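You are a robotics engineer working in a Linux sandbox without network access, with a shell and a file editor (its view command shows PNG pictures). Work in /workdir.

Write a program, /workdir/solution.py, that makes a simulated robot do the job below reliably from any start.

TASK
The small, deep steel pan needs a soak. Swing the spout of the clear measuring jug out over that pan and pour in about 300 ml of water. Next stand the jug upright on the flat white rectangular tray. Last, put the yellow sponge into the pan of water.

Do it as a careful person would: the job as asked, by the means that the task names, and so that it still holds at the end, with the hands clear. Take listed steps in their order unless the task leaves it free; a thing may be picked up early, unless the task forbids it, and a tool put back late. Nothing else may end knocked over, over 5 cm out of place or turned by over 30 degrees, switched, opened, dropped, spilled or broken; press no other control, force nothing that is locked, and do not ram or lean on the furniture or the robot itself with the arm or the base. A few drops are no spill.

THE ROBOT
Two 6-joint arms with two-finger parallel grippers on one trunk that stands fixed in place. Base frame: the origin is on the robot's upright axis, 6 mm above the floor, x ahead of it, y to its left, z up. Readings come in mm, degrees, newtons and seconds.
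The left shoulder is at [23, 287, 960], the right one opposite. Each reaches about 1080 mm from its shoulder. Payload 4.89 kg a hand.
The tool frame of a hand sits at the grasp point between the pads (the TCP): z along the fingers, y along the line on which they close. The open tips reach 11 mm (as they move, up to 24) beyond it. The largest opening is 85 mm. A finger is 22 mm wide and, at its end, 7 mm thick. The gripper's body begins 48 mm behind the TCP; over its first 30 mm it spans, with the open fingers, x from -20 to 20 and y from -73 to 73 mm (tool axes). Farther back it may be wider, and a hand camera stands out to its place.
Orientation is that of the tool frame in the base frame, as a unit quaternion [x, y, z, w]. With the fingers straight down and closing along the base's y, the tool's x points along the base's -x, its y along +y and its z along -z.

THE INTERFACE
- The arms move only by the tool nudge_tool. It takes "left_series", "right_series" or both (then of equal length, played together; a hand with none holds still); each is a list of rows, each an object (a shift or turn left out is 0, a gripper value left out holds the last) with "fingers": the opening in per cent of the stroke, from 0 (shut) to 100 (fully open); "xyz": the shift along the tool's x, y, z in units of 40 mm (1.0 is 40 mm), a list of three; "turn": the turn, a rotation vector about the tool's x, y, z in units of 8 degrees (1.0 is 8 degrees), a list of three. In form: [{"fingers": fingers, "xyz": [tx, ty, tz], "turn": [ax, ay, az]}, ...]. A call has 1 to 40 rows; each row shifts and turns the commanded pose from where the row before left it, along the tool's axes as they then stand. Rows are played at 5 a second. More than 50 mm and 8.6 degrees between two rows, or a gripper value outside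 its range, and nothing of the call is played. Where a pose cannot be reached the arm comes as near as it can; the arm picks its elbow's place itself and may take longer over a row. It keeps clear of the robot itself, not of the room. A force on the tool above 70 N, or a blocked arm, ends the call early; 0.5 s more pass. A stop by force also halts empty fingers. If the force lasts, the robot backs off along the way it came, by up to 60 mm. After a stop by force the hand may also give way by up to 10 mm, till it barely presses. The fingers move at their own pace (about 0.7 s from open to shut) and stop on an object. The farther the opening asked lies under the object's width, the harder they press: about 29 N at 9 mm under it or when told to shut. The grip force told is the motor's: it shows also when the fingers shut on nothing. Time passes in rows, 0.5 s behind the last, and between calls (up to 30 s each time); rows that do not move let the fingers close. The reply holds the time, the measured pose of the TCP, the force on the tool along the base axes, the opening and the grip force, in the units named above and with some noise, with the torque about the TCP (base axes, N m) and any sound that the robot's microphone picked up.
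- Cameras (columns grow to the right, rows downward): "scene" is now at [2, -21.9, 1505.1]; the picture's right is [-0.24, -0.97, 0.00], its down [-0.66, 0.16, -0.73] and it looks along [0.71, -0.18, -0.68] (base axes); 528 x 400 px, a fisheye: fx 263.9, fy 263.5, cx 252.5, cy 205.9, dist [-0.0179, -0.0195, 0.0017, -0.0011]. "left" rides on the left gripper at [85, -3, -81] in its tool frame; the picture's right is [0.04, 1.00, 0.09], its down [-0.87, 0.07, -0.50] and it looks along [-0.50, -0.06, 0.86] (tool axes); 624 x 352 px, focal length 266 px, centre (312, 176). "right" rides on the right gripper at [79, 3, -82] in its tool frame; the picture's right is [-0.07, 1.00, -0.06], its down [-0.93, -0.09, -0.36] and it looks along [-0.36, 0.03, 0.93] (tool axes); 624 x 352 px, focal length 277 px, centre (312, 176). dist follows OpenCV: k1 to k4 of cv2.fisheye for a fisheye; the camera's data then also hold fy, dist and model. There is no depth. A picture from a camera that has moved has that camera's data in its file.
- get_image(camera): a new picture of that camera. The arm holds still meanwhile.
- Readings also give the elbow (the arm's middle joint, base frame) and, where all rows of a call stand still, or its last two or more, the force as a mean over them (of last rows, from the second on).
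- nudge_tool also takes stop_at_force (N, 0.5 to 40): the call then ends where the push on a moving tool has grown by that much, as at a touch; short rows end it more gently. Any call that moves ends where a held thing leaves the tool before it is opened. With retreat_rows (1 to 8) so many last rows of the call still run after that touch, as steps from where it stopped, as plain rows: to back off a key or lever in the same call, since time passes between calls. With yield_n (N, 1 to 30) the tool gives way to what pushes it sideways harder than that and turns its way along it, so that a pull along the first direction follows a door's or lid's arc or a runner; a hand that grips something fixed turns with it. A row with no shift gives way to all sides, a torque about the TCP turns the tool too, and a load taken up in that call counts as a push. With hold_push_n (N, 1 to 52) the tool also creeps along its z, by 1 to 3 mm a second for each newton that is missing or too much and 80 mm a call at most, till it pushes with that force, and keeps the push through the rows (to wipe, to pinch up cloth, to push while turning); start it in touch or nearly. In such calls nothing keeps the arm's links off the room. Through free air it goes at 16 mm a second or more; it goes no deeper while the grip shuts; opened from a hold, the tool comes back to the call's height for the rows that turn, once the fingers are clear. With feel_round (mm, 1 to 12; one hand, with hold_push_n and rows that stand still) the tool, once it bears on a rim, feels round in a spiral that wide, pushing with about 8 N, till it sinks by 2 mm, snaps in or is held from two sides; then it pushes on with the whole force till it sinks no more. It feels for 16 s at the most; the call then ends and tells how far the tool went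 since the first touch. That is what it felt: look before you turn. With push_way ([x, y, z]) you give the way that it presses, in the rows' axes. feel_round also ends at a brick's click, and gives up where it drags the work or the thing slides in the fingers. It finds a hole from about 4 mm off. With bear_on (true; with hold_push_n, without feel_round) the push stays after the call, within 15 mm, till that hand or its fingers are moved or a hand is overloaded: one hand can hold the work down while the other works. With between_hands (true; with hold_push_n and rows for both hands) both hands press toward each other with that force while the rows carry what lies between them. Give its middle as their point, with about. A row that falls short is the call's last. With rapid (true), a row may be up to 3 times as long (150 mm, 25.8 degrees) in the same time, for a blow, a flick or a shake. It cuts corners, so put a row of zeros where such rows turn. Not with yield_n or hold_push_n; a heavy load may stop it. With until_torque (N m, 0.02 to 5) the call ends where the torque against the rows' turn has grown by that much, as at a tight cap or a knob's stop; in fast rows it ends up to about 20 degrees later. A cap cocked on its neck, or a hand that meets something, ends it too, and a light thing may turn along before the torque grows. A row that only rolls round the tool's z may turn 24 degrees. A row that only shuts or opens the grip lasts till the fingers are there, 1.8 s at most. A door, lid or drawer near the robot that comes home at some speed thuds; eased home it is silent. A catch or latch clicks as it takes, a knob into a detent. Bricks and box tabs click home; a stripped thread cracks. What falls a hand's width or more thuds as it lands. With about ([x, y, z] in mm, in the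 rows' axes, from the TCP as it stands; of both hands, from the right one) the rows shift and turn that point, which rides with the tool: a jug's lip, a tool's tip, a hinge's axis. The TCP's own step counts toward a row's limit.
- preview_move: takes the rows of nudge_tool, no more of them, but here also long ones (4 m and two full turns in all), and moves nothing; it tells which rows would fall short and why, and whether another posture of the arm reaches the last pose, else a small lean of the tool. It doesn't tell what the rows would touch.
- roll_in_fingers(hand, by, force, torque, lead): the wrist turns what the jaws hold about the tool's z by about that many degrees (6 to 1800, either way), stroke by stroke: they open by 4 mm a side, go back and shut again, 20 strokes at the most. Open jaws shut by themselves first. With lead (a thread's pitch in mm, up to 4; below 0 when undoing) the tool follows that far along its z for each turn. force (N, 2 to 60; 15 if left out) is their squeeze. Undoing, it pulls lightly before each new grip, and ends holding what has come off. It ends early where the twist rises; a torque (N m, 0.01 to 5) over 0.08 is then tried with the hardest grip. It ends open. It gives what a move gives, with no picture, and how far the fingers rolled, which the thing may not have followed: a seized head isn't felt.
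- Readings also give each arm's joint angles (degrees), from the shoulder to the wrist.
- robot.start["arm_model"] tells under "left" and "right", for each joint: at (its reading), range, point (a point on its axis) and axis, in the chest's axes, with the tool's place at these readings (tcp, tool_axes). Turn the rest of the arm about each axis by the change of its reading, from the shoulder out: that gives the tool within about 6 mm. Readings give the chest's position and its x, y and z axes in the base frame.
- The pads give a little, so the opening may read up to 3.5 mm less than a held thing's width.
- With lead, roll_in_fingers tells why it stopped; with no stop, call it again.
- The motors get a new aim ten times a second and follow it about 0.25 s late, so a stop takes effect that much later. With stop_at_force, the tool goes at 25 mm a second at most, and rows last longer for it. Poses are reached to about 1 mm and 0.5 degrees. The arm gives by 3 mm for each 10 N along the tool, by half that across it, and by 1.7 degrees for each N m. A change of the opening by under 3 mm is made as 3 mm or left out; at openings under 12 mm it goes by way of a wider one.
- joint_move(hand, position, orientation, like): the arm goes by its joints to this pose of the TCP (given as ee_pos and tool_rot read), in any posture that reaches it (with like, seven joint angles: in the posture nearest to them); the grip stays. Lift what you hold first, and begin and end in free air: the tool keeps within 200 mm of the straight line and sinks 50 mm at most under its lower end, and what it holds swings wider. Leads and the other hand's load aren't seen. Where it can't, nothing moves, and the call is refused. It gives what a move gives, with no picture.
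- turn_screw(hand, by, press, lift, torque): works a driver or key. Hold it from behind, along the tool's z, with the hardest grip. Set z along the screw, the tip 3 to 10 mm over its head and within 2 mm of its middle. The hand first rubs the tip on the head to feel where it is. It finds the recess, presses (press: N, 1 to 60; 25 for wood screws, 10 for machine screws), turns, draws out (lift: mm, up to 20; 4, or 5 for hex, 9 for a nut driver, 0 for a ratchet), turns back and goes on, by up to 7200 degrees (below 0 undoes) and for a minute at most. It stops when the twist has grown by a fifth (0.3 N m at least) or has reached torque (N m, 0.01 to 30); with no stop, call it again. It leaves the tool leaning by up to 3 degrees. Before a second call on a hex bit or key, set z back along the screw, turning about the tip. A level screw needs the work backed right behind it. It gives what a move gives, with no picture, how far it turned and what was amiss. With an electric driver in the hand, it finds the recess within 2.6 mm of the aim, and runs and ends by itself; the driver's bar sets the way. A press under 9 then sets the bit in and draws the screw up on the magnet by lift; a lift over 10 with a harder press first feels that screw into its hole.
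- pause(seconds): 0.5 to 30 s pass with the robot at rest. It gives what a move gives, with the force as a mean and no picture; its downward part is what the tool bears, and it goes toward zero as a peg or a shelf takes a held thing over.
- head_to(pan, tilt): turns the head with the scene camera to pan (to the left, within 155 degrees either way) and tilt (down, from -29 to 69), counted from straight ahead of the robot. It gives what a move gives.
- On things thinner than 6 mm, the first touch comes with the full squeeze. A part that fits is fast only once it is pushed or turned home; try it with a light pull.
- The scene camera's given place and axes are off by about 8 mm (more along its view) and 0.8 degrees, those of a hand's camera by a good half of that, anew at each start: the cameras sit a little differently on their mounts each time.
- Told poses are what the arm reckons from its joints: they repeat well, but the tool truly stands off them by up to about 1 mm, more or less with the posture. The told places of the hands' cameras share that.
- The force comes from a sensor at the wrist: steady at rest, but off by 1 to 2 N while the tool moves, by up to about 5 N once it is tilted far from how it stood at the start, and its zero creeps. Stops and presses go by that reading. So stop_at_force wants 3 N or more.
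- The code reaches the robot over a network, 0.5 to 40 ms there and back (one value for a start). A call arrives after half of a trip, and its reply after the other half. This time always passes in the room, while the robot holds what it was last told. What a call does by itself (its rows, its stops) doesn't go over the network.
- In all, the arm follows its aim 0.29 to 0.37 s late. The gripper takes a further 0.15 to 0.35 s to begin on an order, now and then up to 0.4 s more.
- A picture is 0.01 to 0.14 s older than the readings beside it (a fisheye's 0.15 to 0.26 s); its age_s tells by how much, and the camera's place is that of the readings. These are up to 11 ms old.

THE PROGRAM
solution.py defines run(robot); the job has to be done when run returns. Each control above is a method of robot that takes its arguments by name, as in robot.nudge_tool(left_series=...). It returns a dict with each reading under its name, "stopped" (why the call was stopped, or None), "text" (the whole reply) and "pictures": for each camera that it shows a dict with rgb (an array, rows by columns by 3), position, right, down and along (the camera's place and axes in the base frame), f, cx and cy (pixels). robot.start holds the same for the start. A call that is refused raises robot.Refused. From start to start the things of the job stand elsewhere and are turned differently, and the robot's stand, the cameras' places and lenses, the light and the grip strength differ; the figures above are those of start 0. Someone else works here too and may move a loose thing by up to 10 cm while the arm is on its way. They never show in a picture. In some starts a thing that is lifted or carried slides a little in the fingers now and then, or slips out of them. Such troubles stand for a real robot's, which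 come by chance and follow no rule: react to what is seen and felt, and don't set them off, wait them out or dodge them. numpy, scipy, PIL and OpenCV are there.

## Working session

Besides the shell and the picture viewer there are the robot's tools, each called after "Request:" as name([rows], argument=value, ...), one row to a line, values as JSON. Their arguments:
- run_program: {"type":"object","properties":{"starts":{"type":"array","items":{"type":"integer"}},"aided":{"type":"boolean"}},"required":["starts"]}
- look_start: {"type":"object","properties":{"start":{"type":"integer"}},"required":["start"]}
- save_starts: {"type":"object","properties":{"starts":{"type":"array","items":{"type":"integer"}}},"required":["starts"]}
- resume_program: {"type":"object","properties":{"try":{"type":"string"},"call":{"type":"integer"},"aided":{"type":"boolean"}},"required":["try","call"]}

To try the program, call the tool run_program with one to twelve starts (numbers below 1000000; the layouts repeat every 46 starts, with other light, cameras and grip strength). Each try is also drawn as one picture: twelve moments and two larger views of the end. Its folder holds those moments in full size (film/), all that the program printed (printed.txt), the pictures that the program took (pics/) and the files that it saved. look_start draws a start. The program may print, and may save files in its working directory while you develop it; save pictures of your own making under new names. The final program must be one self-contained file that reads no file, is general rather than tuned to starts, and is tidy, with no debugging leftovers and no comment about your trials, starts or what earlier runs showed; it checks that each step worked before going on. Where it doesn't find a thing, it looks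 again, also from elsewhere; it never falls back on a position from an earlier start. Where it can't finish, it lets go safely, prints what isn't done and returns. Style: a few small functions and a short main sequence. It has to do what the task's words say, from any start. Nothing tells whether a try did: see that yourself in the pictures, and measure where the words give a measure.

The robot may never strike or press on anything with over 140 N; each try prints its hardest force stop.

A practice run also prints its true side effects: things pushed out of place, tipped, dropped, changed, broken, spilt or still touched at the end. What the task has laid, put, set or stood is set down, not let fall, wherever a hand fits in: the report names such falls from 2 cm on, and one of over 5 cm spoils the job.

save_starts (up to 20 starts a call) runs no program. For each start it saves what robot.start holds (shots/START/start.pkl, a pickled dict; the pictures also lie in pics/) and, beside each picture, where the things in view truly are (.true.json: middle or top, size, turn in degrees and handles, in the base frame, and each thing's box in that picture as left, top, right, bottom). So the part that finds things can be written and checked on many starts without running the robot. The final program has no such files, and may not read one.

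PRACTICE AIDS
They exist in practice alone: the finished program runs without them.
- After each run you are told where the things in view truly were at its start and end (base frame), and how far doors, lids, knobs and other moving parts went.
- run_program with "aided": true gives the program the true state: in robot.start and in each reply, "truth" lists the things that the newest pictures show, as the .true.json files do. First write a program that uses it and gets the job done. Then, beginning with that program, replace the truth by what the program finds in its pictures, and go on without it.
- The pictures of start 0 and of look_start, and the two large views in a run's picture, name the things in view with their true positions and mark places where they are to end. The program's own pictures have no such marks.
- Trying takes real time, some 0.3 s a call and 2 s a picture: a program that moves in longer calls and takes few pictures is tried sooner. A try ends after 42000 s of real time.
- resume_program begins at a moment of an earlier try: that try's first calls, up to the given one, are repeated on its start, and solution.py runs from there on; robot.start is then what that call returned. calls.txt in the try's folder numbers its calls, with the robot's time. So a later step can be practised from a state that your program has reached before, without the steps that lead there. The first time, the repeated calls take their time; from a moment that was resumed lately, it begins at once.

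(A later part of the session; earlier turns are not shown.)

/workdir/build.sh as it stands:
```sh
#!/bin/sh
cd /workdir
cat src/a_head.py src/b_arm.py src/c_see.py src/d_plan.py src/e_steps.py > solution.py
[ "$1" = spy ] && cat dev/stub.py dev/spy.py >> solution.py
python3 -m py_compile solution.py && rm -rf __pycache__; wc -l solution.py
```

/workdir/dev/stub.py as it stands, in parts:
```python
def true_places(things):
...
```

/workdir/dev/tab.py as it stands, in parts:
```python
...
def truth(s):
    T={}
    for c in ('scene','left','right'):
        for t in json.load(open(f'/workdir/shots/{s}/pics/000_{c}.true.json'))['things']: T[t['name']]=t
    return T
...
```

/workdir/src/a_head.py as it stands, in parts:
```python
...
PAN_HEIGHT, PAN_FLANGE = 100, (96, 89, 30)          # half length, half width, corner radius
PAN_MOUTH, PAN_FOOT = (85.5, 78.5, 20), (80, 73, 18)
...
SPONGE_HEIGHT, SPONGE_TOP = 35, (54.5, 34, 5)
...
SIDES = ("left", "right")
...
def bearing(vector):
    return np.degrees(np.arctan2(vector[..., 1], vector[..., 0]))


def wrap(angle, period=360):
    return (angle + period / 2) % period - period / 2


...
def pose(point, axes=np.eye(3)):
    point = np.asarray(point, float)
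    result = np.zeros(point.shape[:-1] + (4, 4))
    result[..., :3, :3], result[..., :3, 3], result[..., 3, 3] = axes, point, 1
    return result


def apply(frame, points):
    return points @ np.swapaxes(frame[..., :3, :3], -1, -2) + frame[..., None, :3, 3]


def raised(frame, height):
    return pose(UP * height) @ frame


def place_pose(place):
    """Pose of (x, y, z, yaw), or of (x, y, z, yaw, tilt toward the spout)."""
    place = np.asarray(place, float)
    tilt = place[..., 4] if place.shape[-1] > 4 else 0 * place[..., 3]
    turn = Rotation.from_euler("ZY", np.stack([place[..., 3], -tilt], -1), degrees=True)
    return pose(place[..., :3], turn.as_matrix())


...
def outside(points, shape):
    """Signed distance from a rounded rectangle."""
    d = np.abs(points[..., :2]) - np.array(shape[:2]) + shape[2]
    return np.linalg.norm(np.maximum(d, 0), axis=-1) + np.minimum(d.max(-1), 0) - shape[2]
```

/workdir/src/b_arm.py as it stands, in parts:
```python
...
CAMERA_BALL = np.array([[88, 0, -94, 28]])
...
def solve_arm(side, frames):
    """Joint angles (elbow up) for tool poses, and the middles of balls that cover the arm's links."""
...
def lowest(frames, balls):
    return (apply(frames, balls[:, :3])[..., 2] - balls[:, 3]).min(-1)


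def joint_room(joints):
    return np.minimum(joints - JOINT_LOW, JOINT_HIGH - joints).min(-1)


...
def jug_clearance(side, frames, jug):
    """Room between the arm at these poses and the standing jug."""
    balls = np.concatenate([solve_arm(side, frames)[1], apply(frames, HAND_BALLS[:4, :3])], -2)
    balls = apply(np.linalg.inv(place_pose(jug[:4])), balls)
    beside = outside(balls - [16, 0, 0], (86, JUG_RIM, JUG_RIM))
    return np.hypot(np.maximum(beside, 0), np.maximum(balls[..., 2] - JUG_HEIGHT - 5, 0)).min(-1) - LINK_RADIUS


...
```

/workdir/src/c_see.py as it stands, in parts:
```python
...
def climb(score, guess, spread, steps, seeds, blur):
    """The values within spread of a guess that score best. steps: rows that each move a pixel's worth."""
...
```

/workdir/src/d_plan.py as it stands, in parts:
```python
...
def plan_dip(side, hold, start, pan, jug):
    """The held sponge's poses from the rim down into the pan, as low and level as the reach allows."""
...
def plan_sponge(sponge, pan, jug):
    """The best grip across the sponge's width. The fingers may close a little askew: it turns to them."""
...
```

View /workdir/pics/a.png

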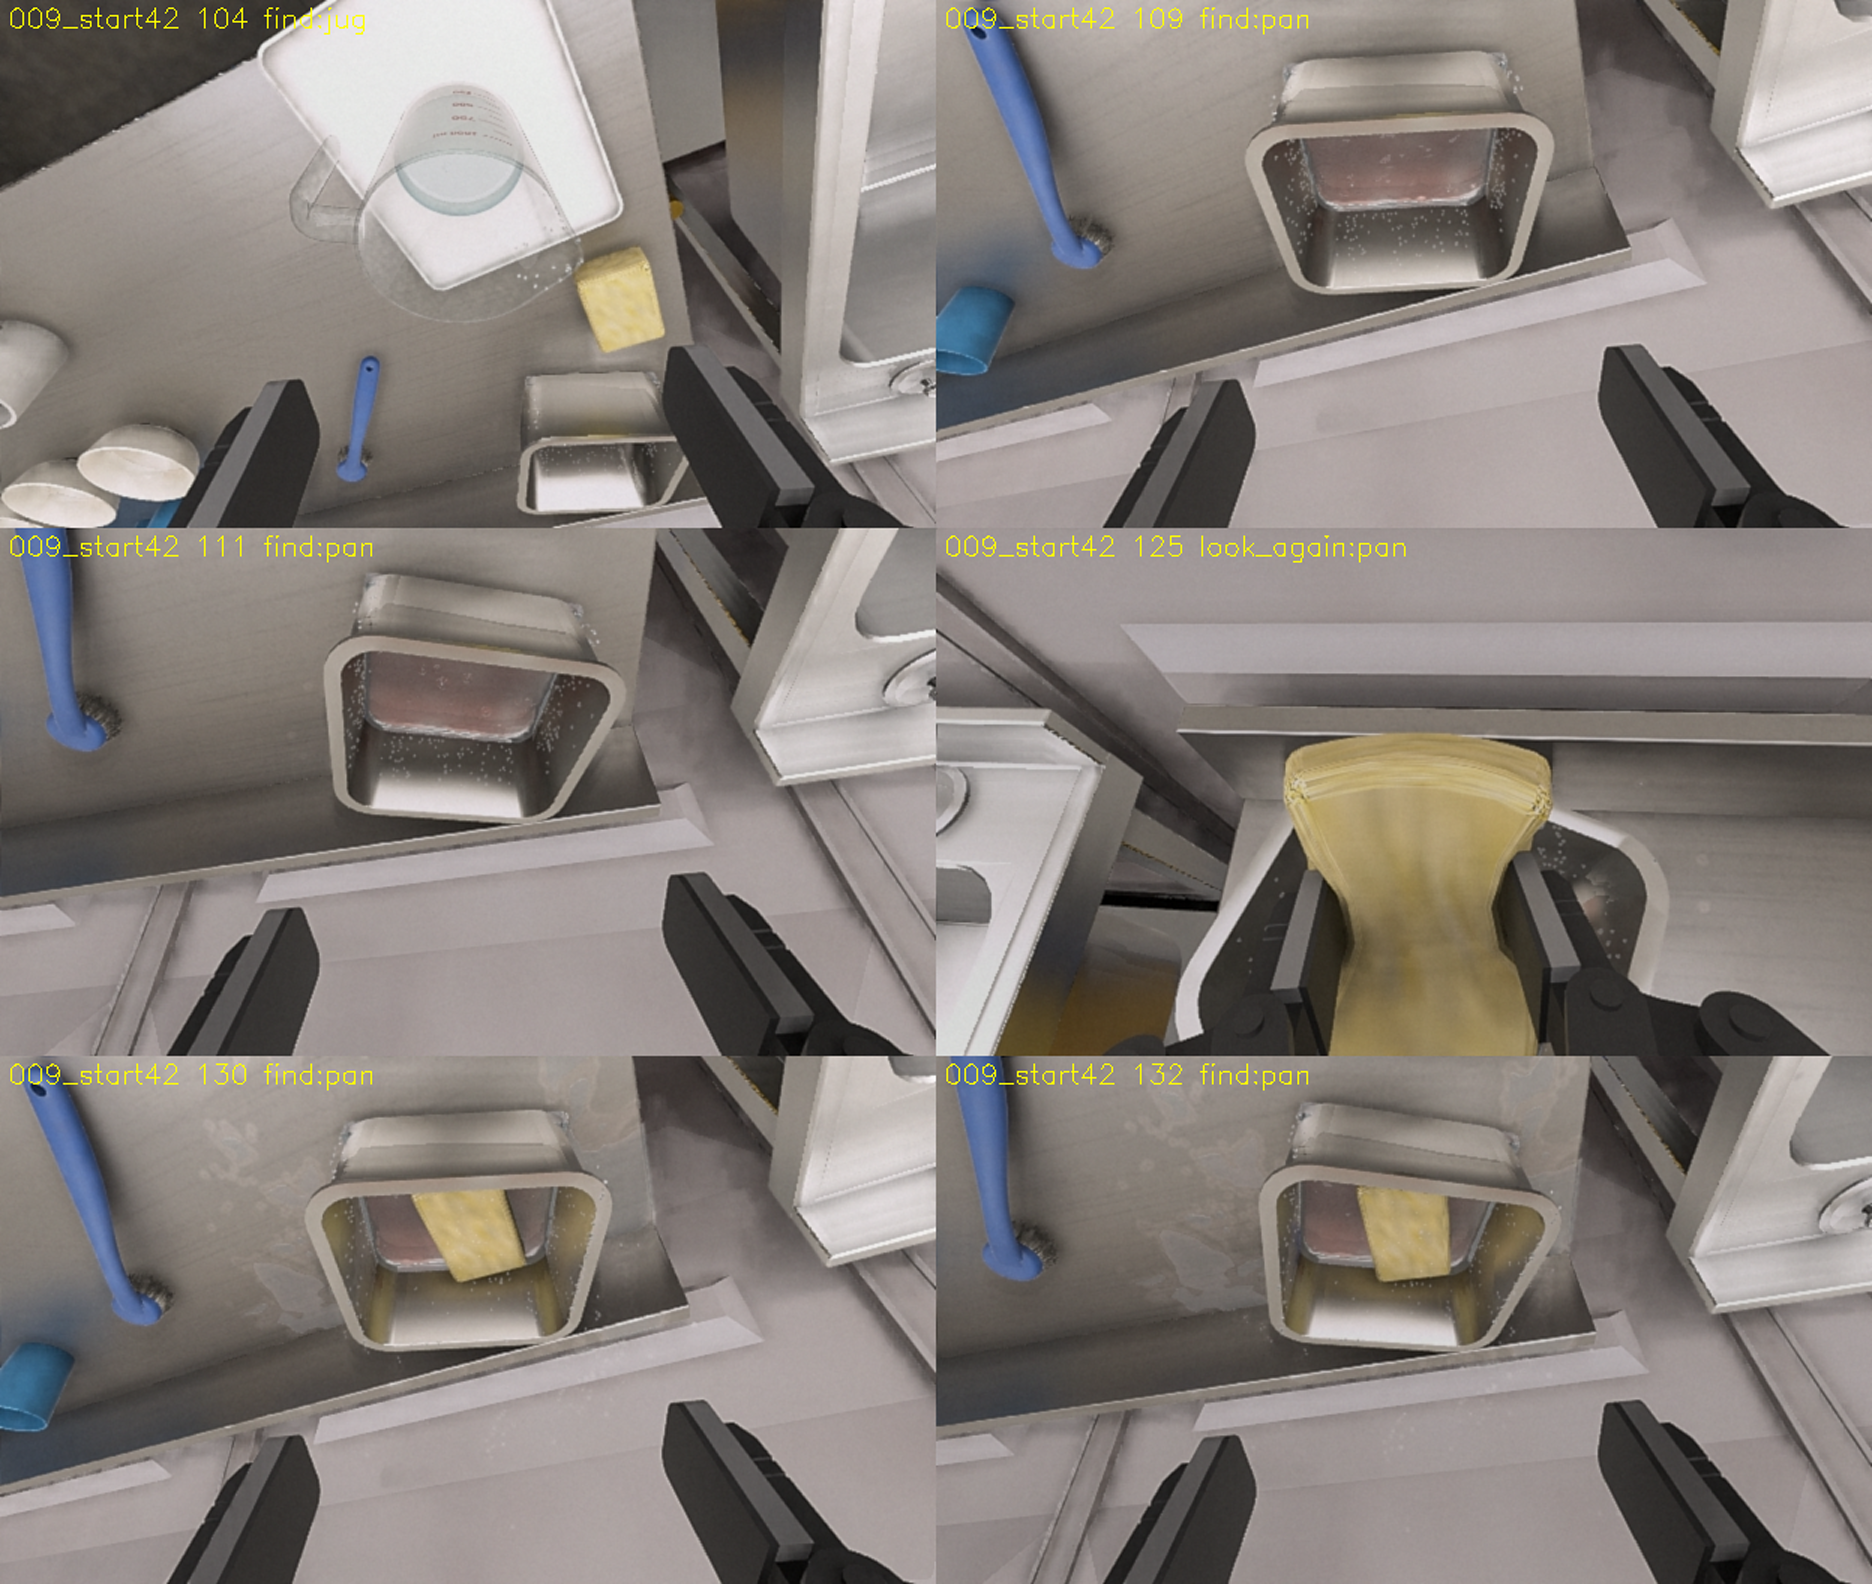

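```bash
cd /workdir; sh build.sh; cp src/d_plan.py dev/d_plan_old.py; cat > dev/t19.py <<'E'
from fake import *
def tool_axes2(way,pitch,camera_up=False):
    return Rotation.from_euler("ZYZ",np.stack(np.broadcast_arrays(way,pitch+90,180*camera_up),-1),degrees=True).as_matrix()
def clearance(frames,hold,pan):
    half=[[x,y,z] for x in (-11,11) for y,z in ((50,16),(68,-26),(72,-40),(73,-55),(73,-80))]
    half+=[[x,20,z] for x,z in ((-58,-79),(-58,-98),(-58,-118),(-39,-79),(-20,-48),(-20,-64),(20,-48),(20,-64),(45,-78),(68,-78),(90,-78),(102,-100))]
    g=apply(hold,np.vstack([half,np.multiply(half,[1,-1,1])]))
    c=np.array(list(product(*[(-s,s) for s in SPONGE_TOP[:2]],(0,SPONGE_HEIGHT))))
    P=apply(np.linalg.inv(place_pose(pan))@frames,np.concatenate([g,np.broadcast_to(c,(len(g),8,3))],1))
    d=PAN_HEIGHT-P[...,2]
    return np.maximum(-outside(P,PAN_MOUTH)-0.07*d,-d).min(-1)
def moves(v,up,sponge,pan):
    pitch,ahead,skew,x,y,spare,swing,tilt,more=v.T;z=0*x
    hold=pose(np.column_stack([ahead,z,z+33]),tool_axes2(0,pitch,up))
    yaw=bearing(sponge)+wrap(sponge[3]-bearing(sponge),180)
    start=place_pose(np.column_stack([sponge[:3]+z[:,None],yaw+skew]))
    dip=[place_pose(np.column_stack([pan[0]+x,pan[1]+y,pan[2]+9+spare*(1-k)+k*(PAN_HEIGHT+10)+SPONGE_TOP[0]*np.abs(np.sin(np.radians(tilt+k*more))),yaw+swing,tilt+k*more])) for k in (1,.66,.33,0)]
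    return hold,np.array([start,raised(start,100),*dip])
def plan(sponge,pan,jug):
    out=[]
    for side,up in product(SIDES,(False,True)):
        def score(v,blur,tell=False):
            hold,F=moves(v,up,sponge,pan);J,L=solve_arm(side,F@hold)
            m=np.array([joint_room(J).min(0)-4,clearance(F[3:],hold,pan).min(0)-7,jug_clearance(side,F@hold,jug).min(0)-8,L[...,2].min((0,2))-pan[2]-112,lowest(F[0]@hold,CAMERA_BALL)-pan[2]-15])
            fall=(F[-1]@[0,0,17,1])[:,2]-pan[2]-26
            if tell: return m[:,0],fall
            return 10*np.minimum(m,0).sum(0)+0.2*np.minimum(m,10).sum(0)-fall-np.abs(v[:,2])/5-np.abs(v[:,1])/20-np.abs(v[:,6])/100
        v,s=climb(score,np.array([70,0,0,0,0,15,0,0,15.]),np.array([20,38,16,35,35,15,60,36,15]),np.diag([1,2,1,2,2,1,2,1,1.]),6000,4)
        out.append((s,side,up,v,*score(v[None],1,True)))
    return max(out,key=lambda o:o[0])
if __name__=='__main__':
  for s in range(46):
    T=true_places(truth(s).values());jug=np.array([*T['tray'][:3],110.]);t=time.time()
    p=plan(T['sponge'],T['pan'],jug);t=time.time()-t
    o=plan_sponge(T['sponge'],T['pan'],jug);d=plan_dip(o.side,o.hold,o.goal,T['pan'],jug)
    print(s,T['pan'][:2],'old',round((d.goal[-1]@[0,0,17,1])[2]-T['pan'][2]-26),'new',p[5],round(p[0]),*p[1:5],round(t,1))
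E
cd dev; timeout 570 python3 t19.py
```

```text
971 solution.py
0 [1012.  -32.] old 12 new [17.] -12 right True [ 66. -24.  -0.  -8.  -3.  17.  34.  -0.   7.] [  0.   0.  10.  93. 112.] 4.2
1 [986. 225.] old 2 new [0.] 6 left False [ 82. -36.  -0.  -8.   1.   0.  22.   0.  13.] [  9.   0.  48. 135.  71.] 4.3
2 [1012.  170.] old 7 new [2.] 1 left True [ 67.  10.  15.  -2.   7.   0. -39.   2.  10.] [  5.   0.   8.  98. 111.] 4.0
3 [835.  37.] old -4 new [0.] 9 left False [90. -0.  0. -2. -1.  0. -9. -0. 14.] [ 22.   5.  66. 162.  84.] 4.2
4 [943.  46.] old 2 new [0.] 5 left True [ 72.   3.   9.   1.  -6.   0. -34.  -0.  23.] [  2.   2.  18. 104. 105.] 4.0
5 [977. 114.] old 7 new [0.] 4 left True [ 70.  11.  12.  -2.  -1.   0. -35.   0.   8.] [  6.   1.  11. 107. 109.] 4.1
6 [687. 801.] old -4 new [0.] 9 left False [ 89.   1.   0.  -2.  -2.   0. -31.  -0.   3.] [ 44.   5.  65. 161.  82.] 4.0
7 [948.  60.] old 7 new [0.] 6 left False [ 82. -35.  -0.  -6.   2.   0.  -8.  -0.  30.] [ 10.   0.  48. 139.  71.] 4.0
8 [900. 100.] old -4 new [0.] 9 left False [85. -1.  0. -2. -1.  0. 18.  0. 14.] [ 12.   5.  58. 150.  76.] 4.1
9 [991.  -6.] old 23 new [12.] -8 right True [63. 36. -1. -3. -3.  0. 44. 13. 20.] [  1.   0.   9.  59. 114.] 4.0
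10 [945.  49.] old 2 new [0.] 6 left False [ 83. -32.  -0. -10.   0.   0. -28.  -0.  22.] [ 10.   1.  50. 143.  72.] 4.1
11 [878.   7.] old -4 new [0.] 9 left False [84. -1.  0. -7.  2.  0.  0. -0. 12.] [ 10.   3.  54. 141.  74.] 4.1
12 [973. 227.] old -4 new [0.] 8 left False [ 84. -20.  -0.  -7.   1.   0.  -0.  -0.  29.] [ 10.   3.  53. 137.  74.] 4.2
13 [ 842. -569.] old -4 new [0.] 9 right False [89. -0.  0. -1.  1.  0. 34. -0. 18.] [ 45.   5.  88. 162.  83.] 4.1
14 [993.  10.] old 25 new [13.] -10 left True [ 69.  27.   4.  -7.  -3.   0. -35.  15.   9.] [  0.   0.   9.  72. 109.] 3.9
15 [851.  42.] old -4 new [0.] 9 left False [ 90.  -0.  -0.   2.   1.   0. -21.  -0.  10.] [ 12.   5.  66. 150.  83.] 4.0
16 [974. -77.] old 2 new [0.] 6 right True [58. 33. -0.  1. -1.  0. 45. -0.  8.] [ 10.   1.  11.  69. 116.] 4.1
17 [949.  37.] old 2 new [0.] 3 left True [69. 13. 13. -5.  5.  0.  6.  0. 19.] [  4.   1.   9. 104. 109.] 4.0
18 [990. -72.] old 2 new [3.] 2 right True [66. 20.  0. -6.  3.  0. 39.  3.  9.] [  1.   0.  12.  86. 112.] 4.0
19 [ 916. -114.] old -4 new [0.] 8 right True [74.  3. -0. -2.  3.  0. -8.  0. 17.] [ 11.   3.  47. 124. 105.] 4.0
20 [958. 199.] old -4 new [0.] 8 left False [ 83.  -2.  -0.  -7.   4.   0. -12.  -0.  22.] [ 10.   1.  48. 137.  71.] 4.0
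21 [969.   7.] old 25 new [8.] -5 left True [ 70.  24.   7.  -5.  -3.   0. -33.   9.   7.] [  0.   2.  10.  76. 109.] 4.0
22 [996.  51.] old 25 new [9.] -5 left True [ 70.  12.   6.   0.  -6.   0. -38.   9.  21.] [  0.   0.   9.  82. 109.] 3.8
23 [905. -86.] old 7 new [0.] 3 right True [ 67.   2.   8.   3.  -4.   0. -31.   0.  18.] [  0.   0.   4.  99. 111.] 4.1
24 [961. -33.] old 19 new [9.] -7 left True [ 71. -30.   9.  -2.   0.   9. -30.  -0.  14.] [  1.   0.  11. 100. 108.] 4.0
25 [903. -49.] old -4 new [0.] 6 right True [ 65.   2.   2.   5.  -8.   0. -25.   0.  27.] [  5.   0.  10.  97. 112.] 3.9
26 [882.  90.] old -4 new [0.] 9 left False [86. -0.  0.  4. -0.  0. -5. -0. 12.] [ 15.   5.  58. 154.  78.] 4.0
27 [1021.  168.] old 12 new [5.] -2 left True [ 69.  18.   5.  -2.   6.   0. -27.   6.   7.] [  0.   2.   7.  78. 110.] 4.0
28 [948.   0.] old 12 new [2.] 3 right True [ 73. -37.   1.   0.   3.   0.  39.  -2.   6.] [  6.   0.  39. 123. 105.] 4.0
29 [944.  97.] old -4 new [0.] 7 left False [ 84. -24.  -0.  -7.   2.   0.  -9.  -0.  19.] [ 10.   3.  53. 145.  74.] 4.0
30 [933. -10.] old 7 new [0.] 3 left True [ 69.  14.   7.  -4.  -2.   0. -35.   0.  15.] [  0.   1.   8.  86. 109.] 4.0
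31 [987. 183.] old 7 new [0.] 6 left False [ 83. -34.   0.  -9.   3.   0.   1.  -0.  16.] [ 10.   1.  49. 140.  72.] 4.1
32 [850. -66.] old -4 new [0.] 8 left False [ 83. -14.   0.  -5.   1.   0.  -6.   0.   9.] [ 10.   2.  50. 136.  72.] 3.9
33 [1006.   45.] old 25 new [20.] -17 left True [ 73.  28.  10.   3.  -6.   0. -35.  22.  16.] [  2.   0.  23.  73. 105.] 4.1
34 [839. -52.] old -4 new [0.] 9 left False [85. -1.  0. -6.  1.  0. -6.  0. 16.] [ 10.   4.  55. 139.  75.] 4.1
35 [989.   3.] old 23 new [21.] -20 left True [ 74.  22.  10.   5.   5.   2. -42.  21.  13.] [  3.   0.   0.  82. 105.] 4.3
36 [988.  93.] old 7 new [1.] 3 left True [ 69.   9.   7.  -7.  -2.   0. -32.   1.  24.] [  1.   2.   9.  88. 109.] 4.1
37 [ 892. -103.] old -4 new [0.] 8 right True [66. 10.  0.  5. -1.  0. -8. -0.  6.] [ 10.   2.  10.  97. 110.] 4.2
38 [968.  -5.] old 7 new [2.] 0 right True [57. 28.  0.  7.  3.  0. 43.  2. 16.] [  0.   0.   2.  62. 117.] 4.3
39 [921.  72.] old 2 new [0.] 8 left False [ 82.  -2.  -0.  -9.   0.   0. -32.  -0.   9.] [ 10.   0.  48. 138.  71.] 4.3
40 [704. 788.] old -4 new [0.] 9 left False [ 87.   1.   0.  -0.  -0.   0. -25.   0.  21.] [ 41.   5.  52. 157.  80.] 4.1
41 [1040.  184.] old 27 new [15.] -11 left True [ 73.  15.   7.  14.  -0.   0. -25.  17.   7.] [  0.   0.  22.  76. 105.] 4.1
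42 [1009.   44.] old 37 new [15.] -14 left True [ 67. -31.   9.  -1.   1.  15. -26.   0.  12.] [  0.   0.   2.  90. 111.] 4.0
43 [934. 100.] old -4 new [0.] 8 left False [ 84.  -9.   0.  -8.   1.   0. -21.   0.  16.] [ 10.   3.  55. 145.  74.] 4.2
44 [982.  60.] old 12 new [6.] -2 left True [ 72. -21.   2.  -5.  -5.   5. -26.  -1.  12.] [  0.   0.  17.  94. 107.] 4.2
45 [1012.   88.] old 23 new [16.] -14 left True [ 69.  32.   7.   2.  -6.   0. -47.  18.  18.] [  4.   0.   4.  75. 109.] 4.2
```

Request:
run_program(starts=[1001])

```text
start 1001: the program ran to its end; ended at 219 s after 92 calls; force stops 0; side effects: none; picture: runs/015_start1001/film.png
truly, at the start (base frame, mm): measuring jug middle [537.0, -240.0, 951.0], turned -31.0 degrees; sauce-stained small pan middle [989.0, 3.0, 928.0], turned 89.0 degrees; flat white tray middle [622.0, 133.0, 884.0], turned 86.0 degrees; yellow sponge middle [817.0, 161.0, 896.0]
truly, at the end (base frame, mm): measuring jug middle [623.0, 153.0, 955.0], turned 108.0 degrees; sauce-stained small pan middle [989.0, 3.0, 928.0], turned 89.0 degrees; flat white tray middle [622.0, 133.0, 884.0], turned 86.0 degrees; yellow sponge middle [986.0, 6.0, 900.0]
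Done.
```

```bash
cd /workdir; ls; ls dev src; cat build.sh; wc -l src/*
```

```text
build.sh
dev
pics
runs
shots
solution.py
src
start0
dev:
base0.py
clear.py
d_plan_old.py
data.py
fake.py
kin0.py
mont.py
p1.py
p2.py
p3.py
p4.py
plantest.py
reach.py
rect.py
show.py
shown.py
spy.py
stub.py
t1.py
t10.py
t11.py
t12.py
t13.py
t14.py
t15.py
t16.py
t17.py
t18.py
t19.py
t2.py
t3.py
t4.py
t5.py
t6.py
t7.py
t8.py
t9.py
tab.py
x1.py

src:
a_head.py
b_arm.py
c_see.py
d_plan.py
e_steps.py
#!/bin/sh
cd /workdir
cat src/a_head.py src/b_arm.py src/c_see.py src/d_plan.py src/e_steps.py > solution.py
[ "$1" = spy ] && cat dev/stub.py dev/spy.py >> solution.py
python3 -m py_compile solution.py && rm -rf __pycache__; wc -l solution.py
  101 src/a_head.py
  199 src/b_arm.py
  205 src/c_see.py
  202 src/d_plan.py
  264 src/e_steps.py
  971 total
```

```bash
cd /workdir; cat src/a_head.py src/b_arm.py
```

```text
"""Pour 300 ml from the jug into the small pan, stand the jug on the tray, put the sponge in the pan.

Lengths are mm, angles degrees, poses 4x4 matrices in the base frame. A thing's place is
(x, y, z, yaw) of the middle of its foot; the jug's x axis runs from its spout to its handle.
"""
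from collections import namedtuple
from itertools import cycle, product

import cv2
import numpy as np
from scipy.spatial.transform import Rotation, Slerp

POUR_ML = 300
TABLE_GUESS = 880                       # only starts the search; the cameras give the true height
JUG_HEIGHT, JUG_RIM, JUG_FOOT = 145, 60, 52
SPOUT = np.array([-70.0, 0, JUG_HEIGHT])
JUG_BORE, JUG_FLOOR = (49.4, 57), 6     # inner radius at foot and rim; thickness of the bottom
HANDLE = [[62, 0, 133.6], [83.5, 0, 133.6], [91, 0, 129.5], [96.6, 0, 120], [94.3, 0, 30]]
HANDLE_THICKNESS, HANDLE_OPENING, SPONGE_SQUEEZED = 10, 28, 40
HANDLE_OUT = 96                         # from the jug's axis to the middle of the handle's bar
PAN_HEIGHT, PAN_FLANGE = 100, (96, 89, 30)          # half length, half width, corner radius
PAN_MOUTH, PAN_FOOT = (85.5, 78.5, 20), (80, 73, 18)
TRAY_HEIGHT, TRAY_EDGE = 12, (98, 128, 12)
SPONGE_HEIGHT, SPONGE_TOP = 35, (54.5, 34, 5)
MUG_HEIGHT, MUG_RADIUS = 85, 36
CARRY_HEIGHT = 140                      # clears the crockery and the pan, even if the load slides down
READY_TILT, FULL_TILT = 25, 78
SIDES = ("left", "right")
UP = np.array([0.0, 0, 1])


class Trouble(Exception):
    """A step did not work."""


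# ---------------------------------------------------------------- geometry

def heading(angle):
    a = np.radians(angle)
    return np.stack([np.cos(a), np.sin(a), np.zeros_like(a)], -1)


def bearing(vector):
    return np.degrees(np.arctan2(vector[..., 1], vector[..., 0]))


def wrap(angle, period=360):
    return (angle + period / 2) % period - period / 2


def dot(a, b):
    return np.sum(a * b, -1)


def pose(point, axes=np.eye(3)):
    point = np.asarray(point, float)
    result = np.zeros(point.shape[:-1] + (4, 4))
    result[..., :3, :3], result[..., :3, 3], result[..., 3, 3] = axes, point, 1
    return result


def apply(frame, points):
    return points @ np.swapaxes(frame[..., :3, :3], -1, -2) + frame[..., None, :3, 3]


def raised(frame, height):
    return pose(UP * height) @ frame


def place_pose(place):
    """Pose of (x, y, z, yaw), or of (x, y, z, yaw, tilt toward the spout)."""
    place = np.asarray(place, float)
    tilt = place[..., 4] if place.shape[-1] > 4 else 0 * place[..., 3]
    turn = Rotation.from_euler("ZY", np.stack([place[..., 3], -tilt], -1), degrees=True)
    return pose(place[..., :3], turn.as_matrix())


def place_of(frame):
    return np.array([*frame[:3, 3], bearing(frame[:3, 0]), np.degrees(np.arcsin(frame[2, 0]))])


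def tool_axes(way, pitch, camera_up=False):
    """Fingers pointing along a heading, pitched down, closing level."""
    z = heading(way) * np.cos(np.radians(pitch)) - UP * np.sin(np.radians(pitch))
    y = heading(way - 90 if camera_up else way + 90)
    return np.column_stack([np.cross(y, z), y, z])


def gap(a, b):
    """Distance and angle between poses."""
    step = np.linalg.inv(a) @ b
    return (np.linalg.norm(step[..., :3, 3], axis=-1),
            np.degrees(Rotation.from_matrix(step[..., :3, :3]).magnitude()))


def outside(points, shape):
    """Signed distance from a rounded rectangle."""
    d = np.abs(points[..., :2]) - np.array(shape[:2]) + shape[2]
    return np.linalg.norm(np.maximum(d, 0), axis=-1) + np.minimum(d.max(-1), 0) - shape[2]


# ---------------------------------------------------------------- arms

ARM_BASE = np.array([60.0, -420, 960])  # the right arm's; the left arm is its mirror image
UPPER_ARM, FOREARM, WRIST_ASIDE, WRIST_LINK, TOOL_LENGTH, LINK_RADIUS = 425, 392, 134, 100, 242, 50
JOINT_LOW = np.array([-150, -80, 10, 20, 20, -169])
JOINT_HIGH = np.array([150, 100, 156, 255, 154, 169])
PARKED = np.array([-15.0, -34, 68, 34, 90, 0])
HAND_BALLS = np.array([[0, 0, -255, 55], [0, 0, -170, 40], [0, 0, -115, 40], [-42, 0, -98, 24],
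                       [0, 60, -65, 15], [0, -60, -65, 15]])        # x, y, z, radius in the tool frame
CAMERA_BALL = np.array([[88, 0, -94, 28]])
OPEN = 85
SENSOR_BACK = 142                       # from the TCP to the wrist's force sensor


def mirrored(side, frames):
    flip = np.diag([1, -1 if side == "left" else 1, 1, 1])
    return flip @ frames @ flip


def arm_base(side):
    return mirrored(side, pose(ARM_BASE))[:3, 3]


def solve_arm(side, frames):
    """Joint angles (elbow up) for tool poses, and the middles of balls that cover the arm's links."""
    frames = mirrored(side, frames)
    x, y, z, point = (frames[..., :3, i] for i in range(4))
    wrist = point - TOOL_LENGTH * z - ARM_BASE
    out = np.maximum(np.linalg.norm(wrist[..., :2], axis=-1), WRIST_ASIDE)
    swing = bearing(wrist) - np.degrees(np.arcsin(WRIST_ASIDE / out))
    ahead, aside = heading(swing), heading(swing + 90)
    link = np.cross(z, aside)
    link /= np.linalg.norm(link, axis=-1, keepdims=True) + 1e-9
    end = wrist - WRIST_LINK * link
    r, h = dot(end, ahead), end[..., 2]
    elbow = np.arccos(np.clip((r * r + h * h - UPPER_ARM ** 2 - FOREARM ** 2)
                              / (2 * UPPER_ARM * FOREARM), -1, 1))
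    shoulder = np.arctan2(r, h) - np.arctan2(FOREARM * np.sin(elbow), UPPER_ARM + FOREARM * np.cos(elbow))
    nod = np.degrees(shoulder + elbow - np.arctan2(dot(link, ahead), link[..., 2])) + 90
    wag = np.arccos(np.clip(dot(z, aside), -1, 1))
    roll = np.arctan2(dot(link, y), -dot(link, x))
    joints = [swing, np.degrees(shoulder), np.degrees(elbow), wrap(nod - 100) + 100,
              np.degrees(wag), np.degrees(roll)]
    bend = UPPER_ARM * (ahead * np.sin(shoulder)[..., None] + UP * np.cos(shoulder)[..., None])
    links = [bend + 160 * aside - 10 * UP, *np.linspace(bend, end, 6), end + 60 * aside,
             end + WRIST_ASIDE * aside - 25 * link]
    return np.stack(joints, -1), (np.stack(links, -2) + ARM_BASE) * [1, -1 if side == "left" else 1, 1]


def tool_pose(side, joints):
    swing, shoulder, elbow, nod, wag, roll = joints
    aside = heading(swing + 90)

    def leaning(angle):
        return heading(swing) * np.sin(np.radians(angle)) + UP * np.cos(np.radians(angle))

    link = leaning(shoulder + elbow - nod + 90)
    z = np.cross(aside, link) * np.sin(np.radians(wag)) + aside * np.cos(np.radians(wag))
    x = Rotation.from_rotvec(z * roll, degrees=True).apply(-link)
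    point = (ARM_BASE + UPPER_ARM * leaning(shoulder) + FOREARM * leaning(shoulder + elbow)
             + WRIST_ASIDE * aside + WRIST_LINK * link + TOOL_LENGTH * z)
    return mirrored(side, pose(point, np.column_stack([x, np.cross(z, x), z])))


def lowest(frames, balls):
    return (apply(frames, balls[:, :3])[..., 2] - balls[:, 3]).min(-1)


def joint_room(joints):
    return np.minimum(joints - JOINT_LOW, JOINT_HIGH - joints).min(-1)


def within_reach(side, frame):
    """The pose, drawn level toward the arm's base as far as it takes to reach it."""
    nearer = pose(np.arange(0, 150, 3)[:, None] * heading(bearing(arm_base(side) - frame[:3, 3]))) @ frame
    return nearer[np.argmax(solve_arm(side, nearer)[0][:, 2] > JOINT_LOW[2])]


def jug_clearance(side, frames, jug):
    """Room between the arm at these poses and the standing jug."""
    balls = np.concatenate([solve_arm(side, frames)[1], apply(frames, HAND_BALLS[:4, :3])], -2)
    balls = apply(np.linalg.inv(place_pose(jug[:4])), balls)
    beside = outside(balls - [16, 0, 0], (86, JUG_RIM, JUG_RIM))
    return np.hypot(np.maximum(beside, 0), np.maximum(balls[..., 2] - JUG_HEIGHT - 5, 0)).min(-1) - LINK_RADIUS


PARKED_UPPER_ARM = np.linspace(ARM_BASE + WRIST_ASIDE * heading(PARKED[0] + 90),
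                               solve_arm("right", tool_pose("right", PARKED))[1][0], 6)


def leeway(side, path, table):
    """Degrees left to the nearest joint limit along a path; below 0 if the path can't be used."""
    joints, links = solve_arm(side, path)
    other_arm = PARKED_UPPER_ARM * [1, 1 if side == "left" else -1, 1]
    if (min(links[..., 2].min() - LINK_RADIUS, lowest(path, HAND_BALLS).min()) < table + 92
            or lowest(path, CAMERA_BALL).min() < table + 42
            or np.linalg.norm(links[:, -3:, None] - other_arm, axis=-1).min() < 2 * LINK_RADIUS + 15
            or np.abs(np.diff(joints, axis=0)).max(initial=0) > 60):
        return -99
    return joint_room(joints).min()


class Hand:
    """One arm, with the pose it was last told to take."""

    def __init__(self, robot, side):
        self.robot, self.side, self.reply = robot, side, robot.start
        self.aim = self.measured()
        self.mount = np.linalg.inv(self.aim) @ camera_pose(robot.start["pictures"][side])
        self.lens_fits = [lens_error(robot.start["pictures"][side], self.mount)]
        self.hold = self.origin = None      # the tool's pose in the held thing's frame; where that stood

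    def read(self, name):
        return np.array(self.reply[f"{self.side}_{name}"])

    def measured(self):
        return pose(self.read("ee_pos"), Rotation.from_quat(self.read("tool_rot")).as_matrix())

    def look(self):
        picture = self.robot.get_image(camera=self.side)["pictures"][self.side]
        if self.read("gripper_width") > OPEN - 1:
            self.lens_fits.append(lens_error(picture, self.mount))
        return View(picture, max(self.lens_fits, key=lambda fit: fit[1])[0])

    def play(self, frames, opening=None, touch=None):
        """One call through these poses. False if a touch stopped it."""
        rows = []
        for before, after in zip([self.aim, *frames], frames):
            step = np.linalg.inv(before) @ after
            turn = Rotation.from_matrix(step[:3, :3]).as_rotvec(degrees=True)
            rows.append({"xyz": (step[:3, 3] / 40).tolist(), "turn": (turn / 8).tolist()})
            if opening is not None:
                rows[-1]["fingers"] = min(100.0, 100 * opening / OPEN)
        options = {"stop_at_force": touch} if touch else {}
        self.reply = self.robot.nudge_tool(**{f"{self.side}_series": rows}, **options)
        distance, angle = gap(frames[-1], self.measured())
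        astray = self.reply["stopped"] or distance > 5 or angle > 3
        self.aim = self.measured() if astray else frames[-1]
        if "left the tool" in (self.reply["stopped"] or ""):
            self.hold = None
            raise Trouble("the load slipped out of the fingers")
        if not touch and (self.reply["stopped"] or distance > 15 or angle > 6):
            raise Trouble(f"the {self.side} arm fell short: {self.reply['stopped'] or 'out of reach'}")
        return not self.reply["stopped"]

    def follow(self, path, speed=40, spin=7.5, opening=None, touch=None, ease=True):
        """Move through poses, at most speed mm and spin degrees a row. False if a touch stopped it."""
        path = np.array([self.aim, *path])
        distance, angle = gap(path[:-1], path[1:])
        rows = np.cumsum([0, *(np.maximum(distance / speed, angle / spin) + 1e-6)])
        turning = Slerp(rows, Rotation.from_matrix(path[:, :3, :3]))
        ramp = 4 if ease and not touch else 1
        calls = int(np.ceil(rows[-1] / (40 - ramp)))
        count = int(np.ceil(rows[-1] / calls)) + ramp - 1
        pace = np.minimum(np.minimum(np.arange(1, count + 1), np.arange(count, 0, -1)), ramp)
        for call in range(calls):
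            at = np.minimum((call + np.cumsum(pace) / pace.sum()) / calls, 1) * rows[-1]
            points = np.column_stack([np.interp(at, rows, path[:, i, 3]) for i in range(3)])
            if not self.play(pose(points, turning(at).as_matrix()), opening, touch):
                return False
        return True

    def creep(self, goal, opening=None):
        """Move slowly to a pose that nothing should be in the way of."""
        if not self.follow([goal], 5, opening=opening, touch=6):
            raise Trouble("the hand touched something on its way in")

    def travel(self, goal, table, opening=None):
        """Go to a far pose by even joint motion, above everything on the table."""
        ends, _ = solve_arm(self.side, np.array([self.aim, within_reach(self.side, goal)]))
        path = np.array([tool_pose(self.side, joints) for joints in np.linspace(*ends, 30)])
        low = lowest(path, np.vstack([HAND_BALLS, CAMERA_BALL, [0, 0, 0, 30]]))
        floor = np.minimum(table + JUG_HEIGHT + 40, np.linspace(low[0], low[-1], 30))
        path[:, 2, 3] += np.maximum(floor - low, 0)
        self.follow([within_reach(self.side, frame) for frame in path[1:]], opening=opening)

    def park(self, table):
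        goal = tool_pose(self.side, PARKED)
        if gap(self.aim, goal)[0] > 10:
            self.travel(goal, table)

    def grip(self, opening):
        """Set the fingers and give the opening they came to."""
        self.play([self.aim] * 3, opening)
        return float(self.read("gripper_width"))

    def weigh(self):
        """The held jug's grams, up to a constant. The wrist's torque tells them better than its force."""
        sensor, moments = pose([0, 0, -SENSOR_BACK]), []
        for _ in range(8):
            self.reply = self.robot.pause(seconds=0.5)
            moments.append(1000 * self.read("torque") + SENSOR_BACK * np.cross(self.aim[:3, 2], self.read("mean force")))
        return np.mean(moments, axis=0) @ heading(self.load()[3]) / (self.hold @ sensor)[1, 3] / 0.00981

    def load(self):
        """The held thing's place."""
        return place_of(self.aim @ np.linalg.inv(self.hold))
```

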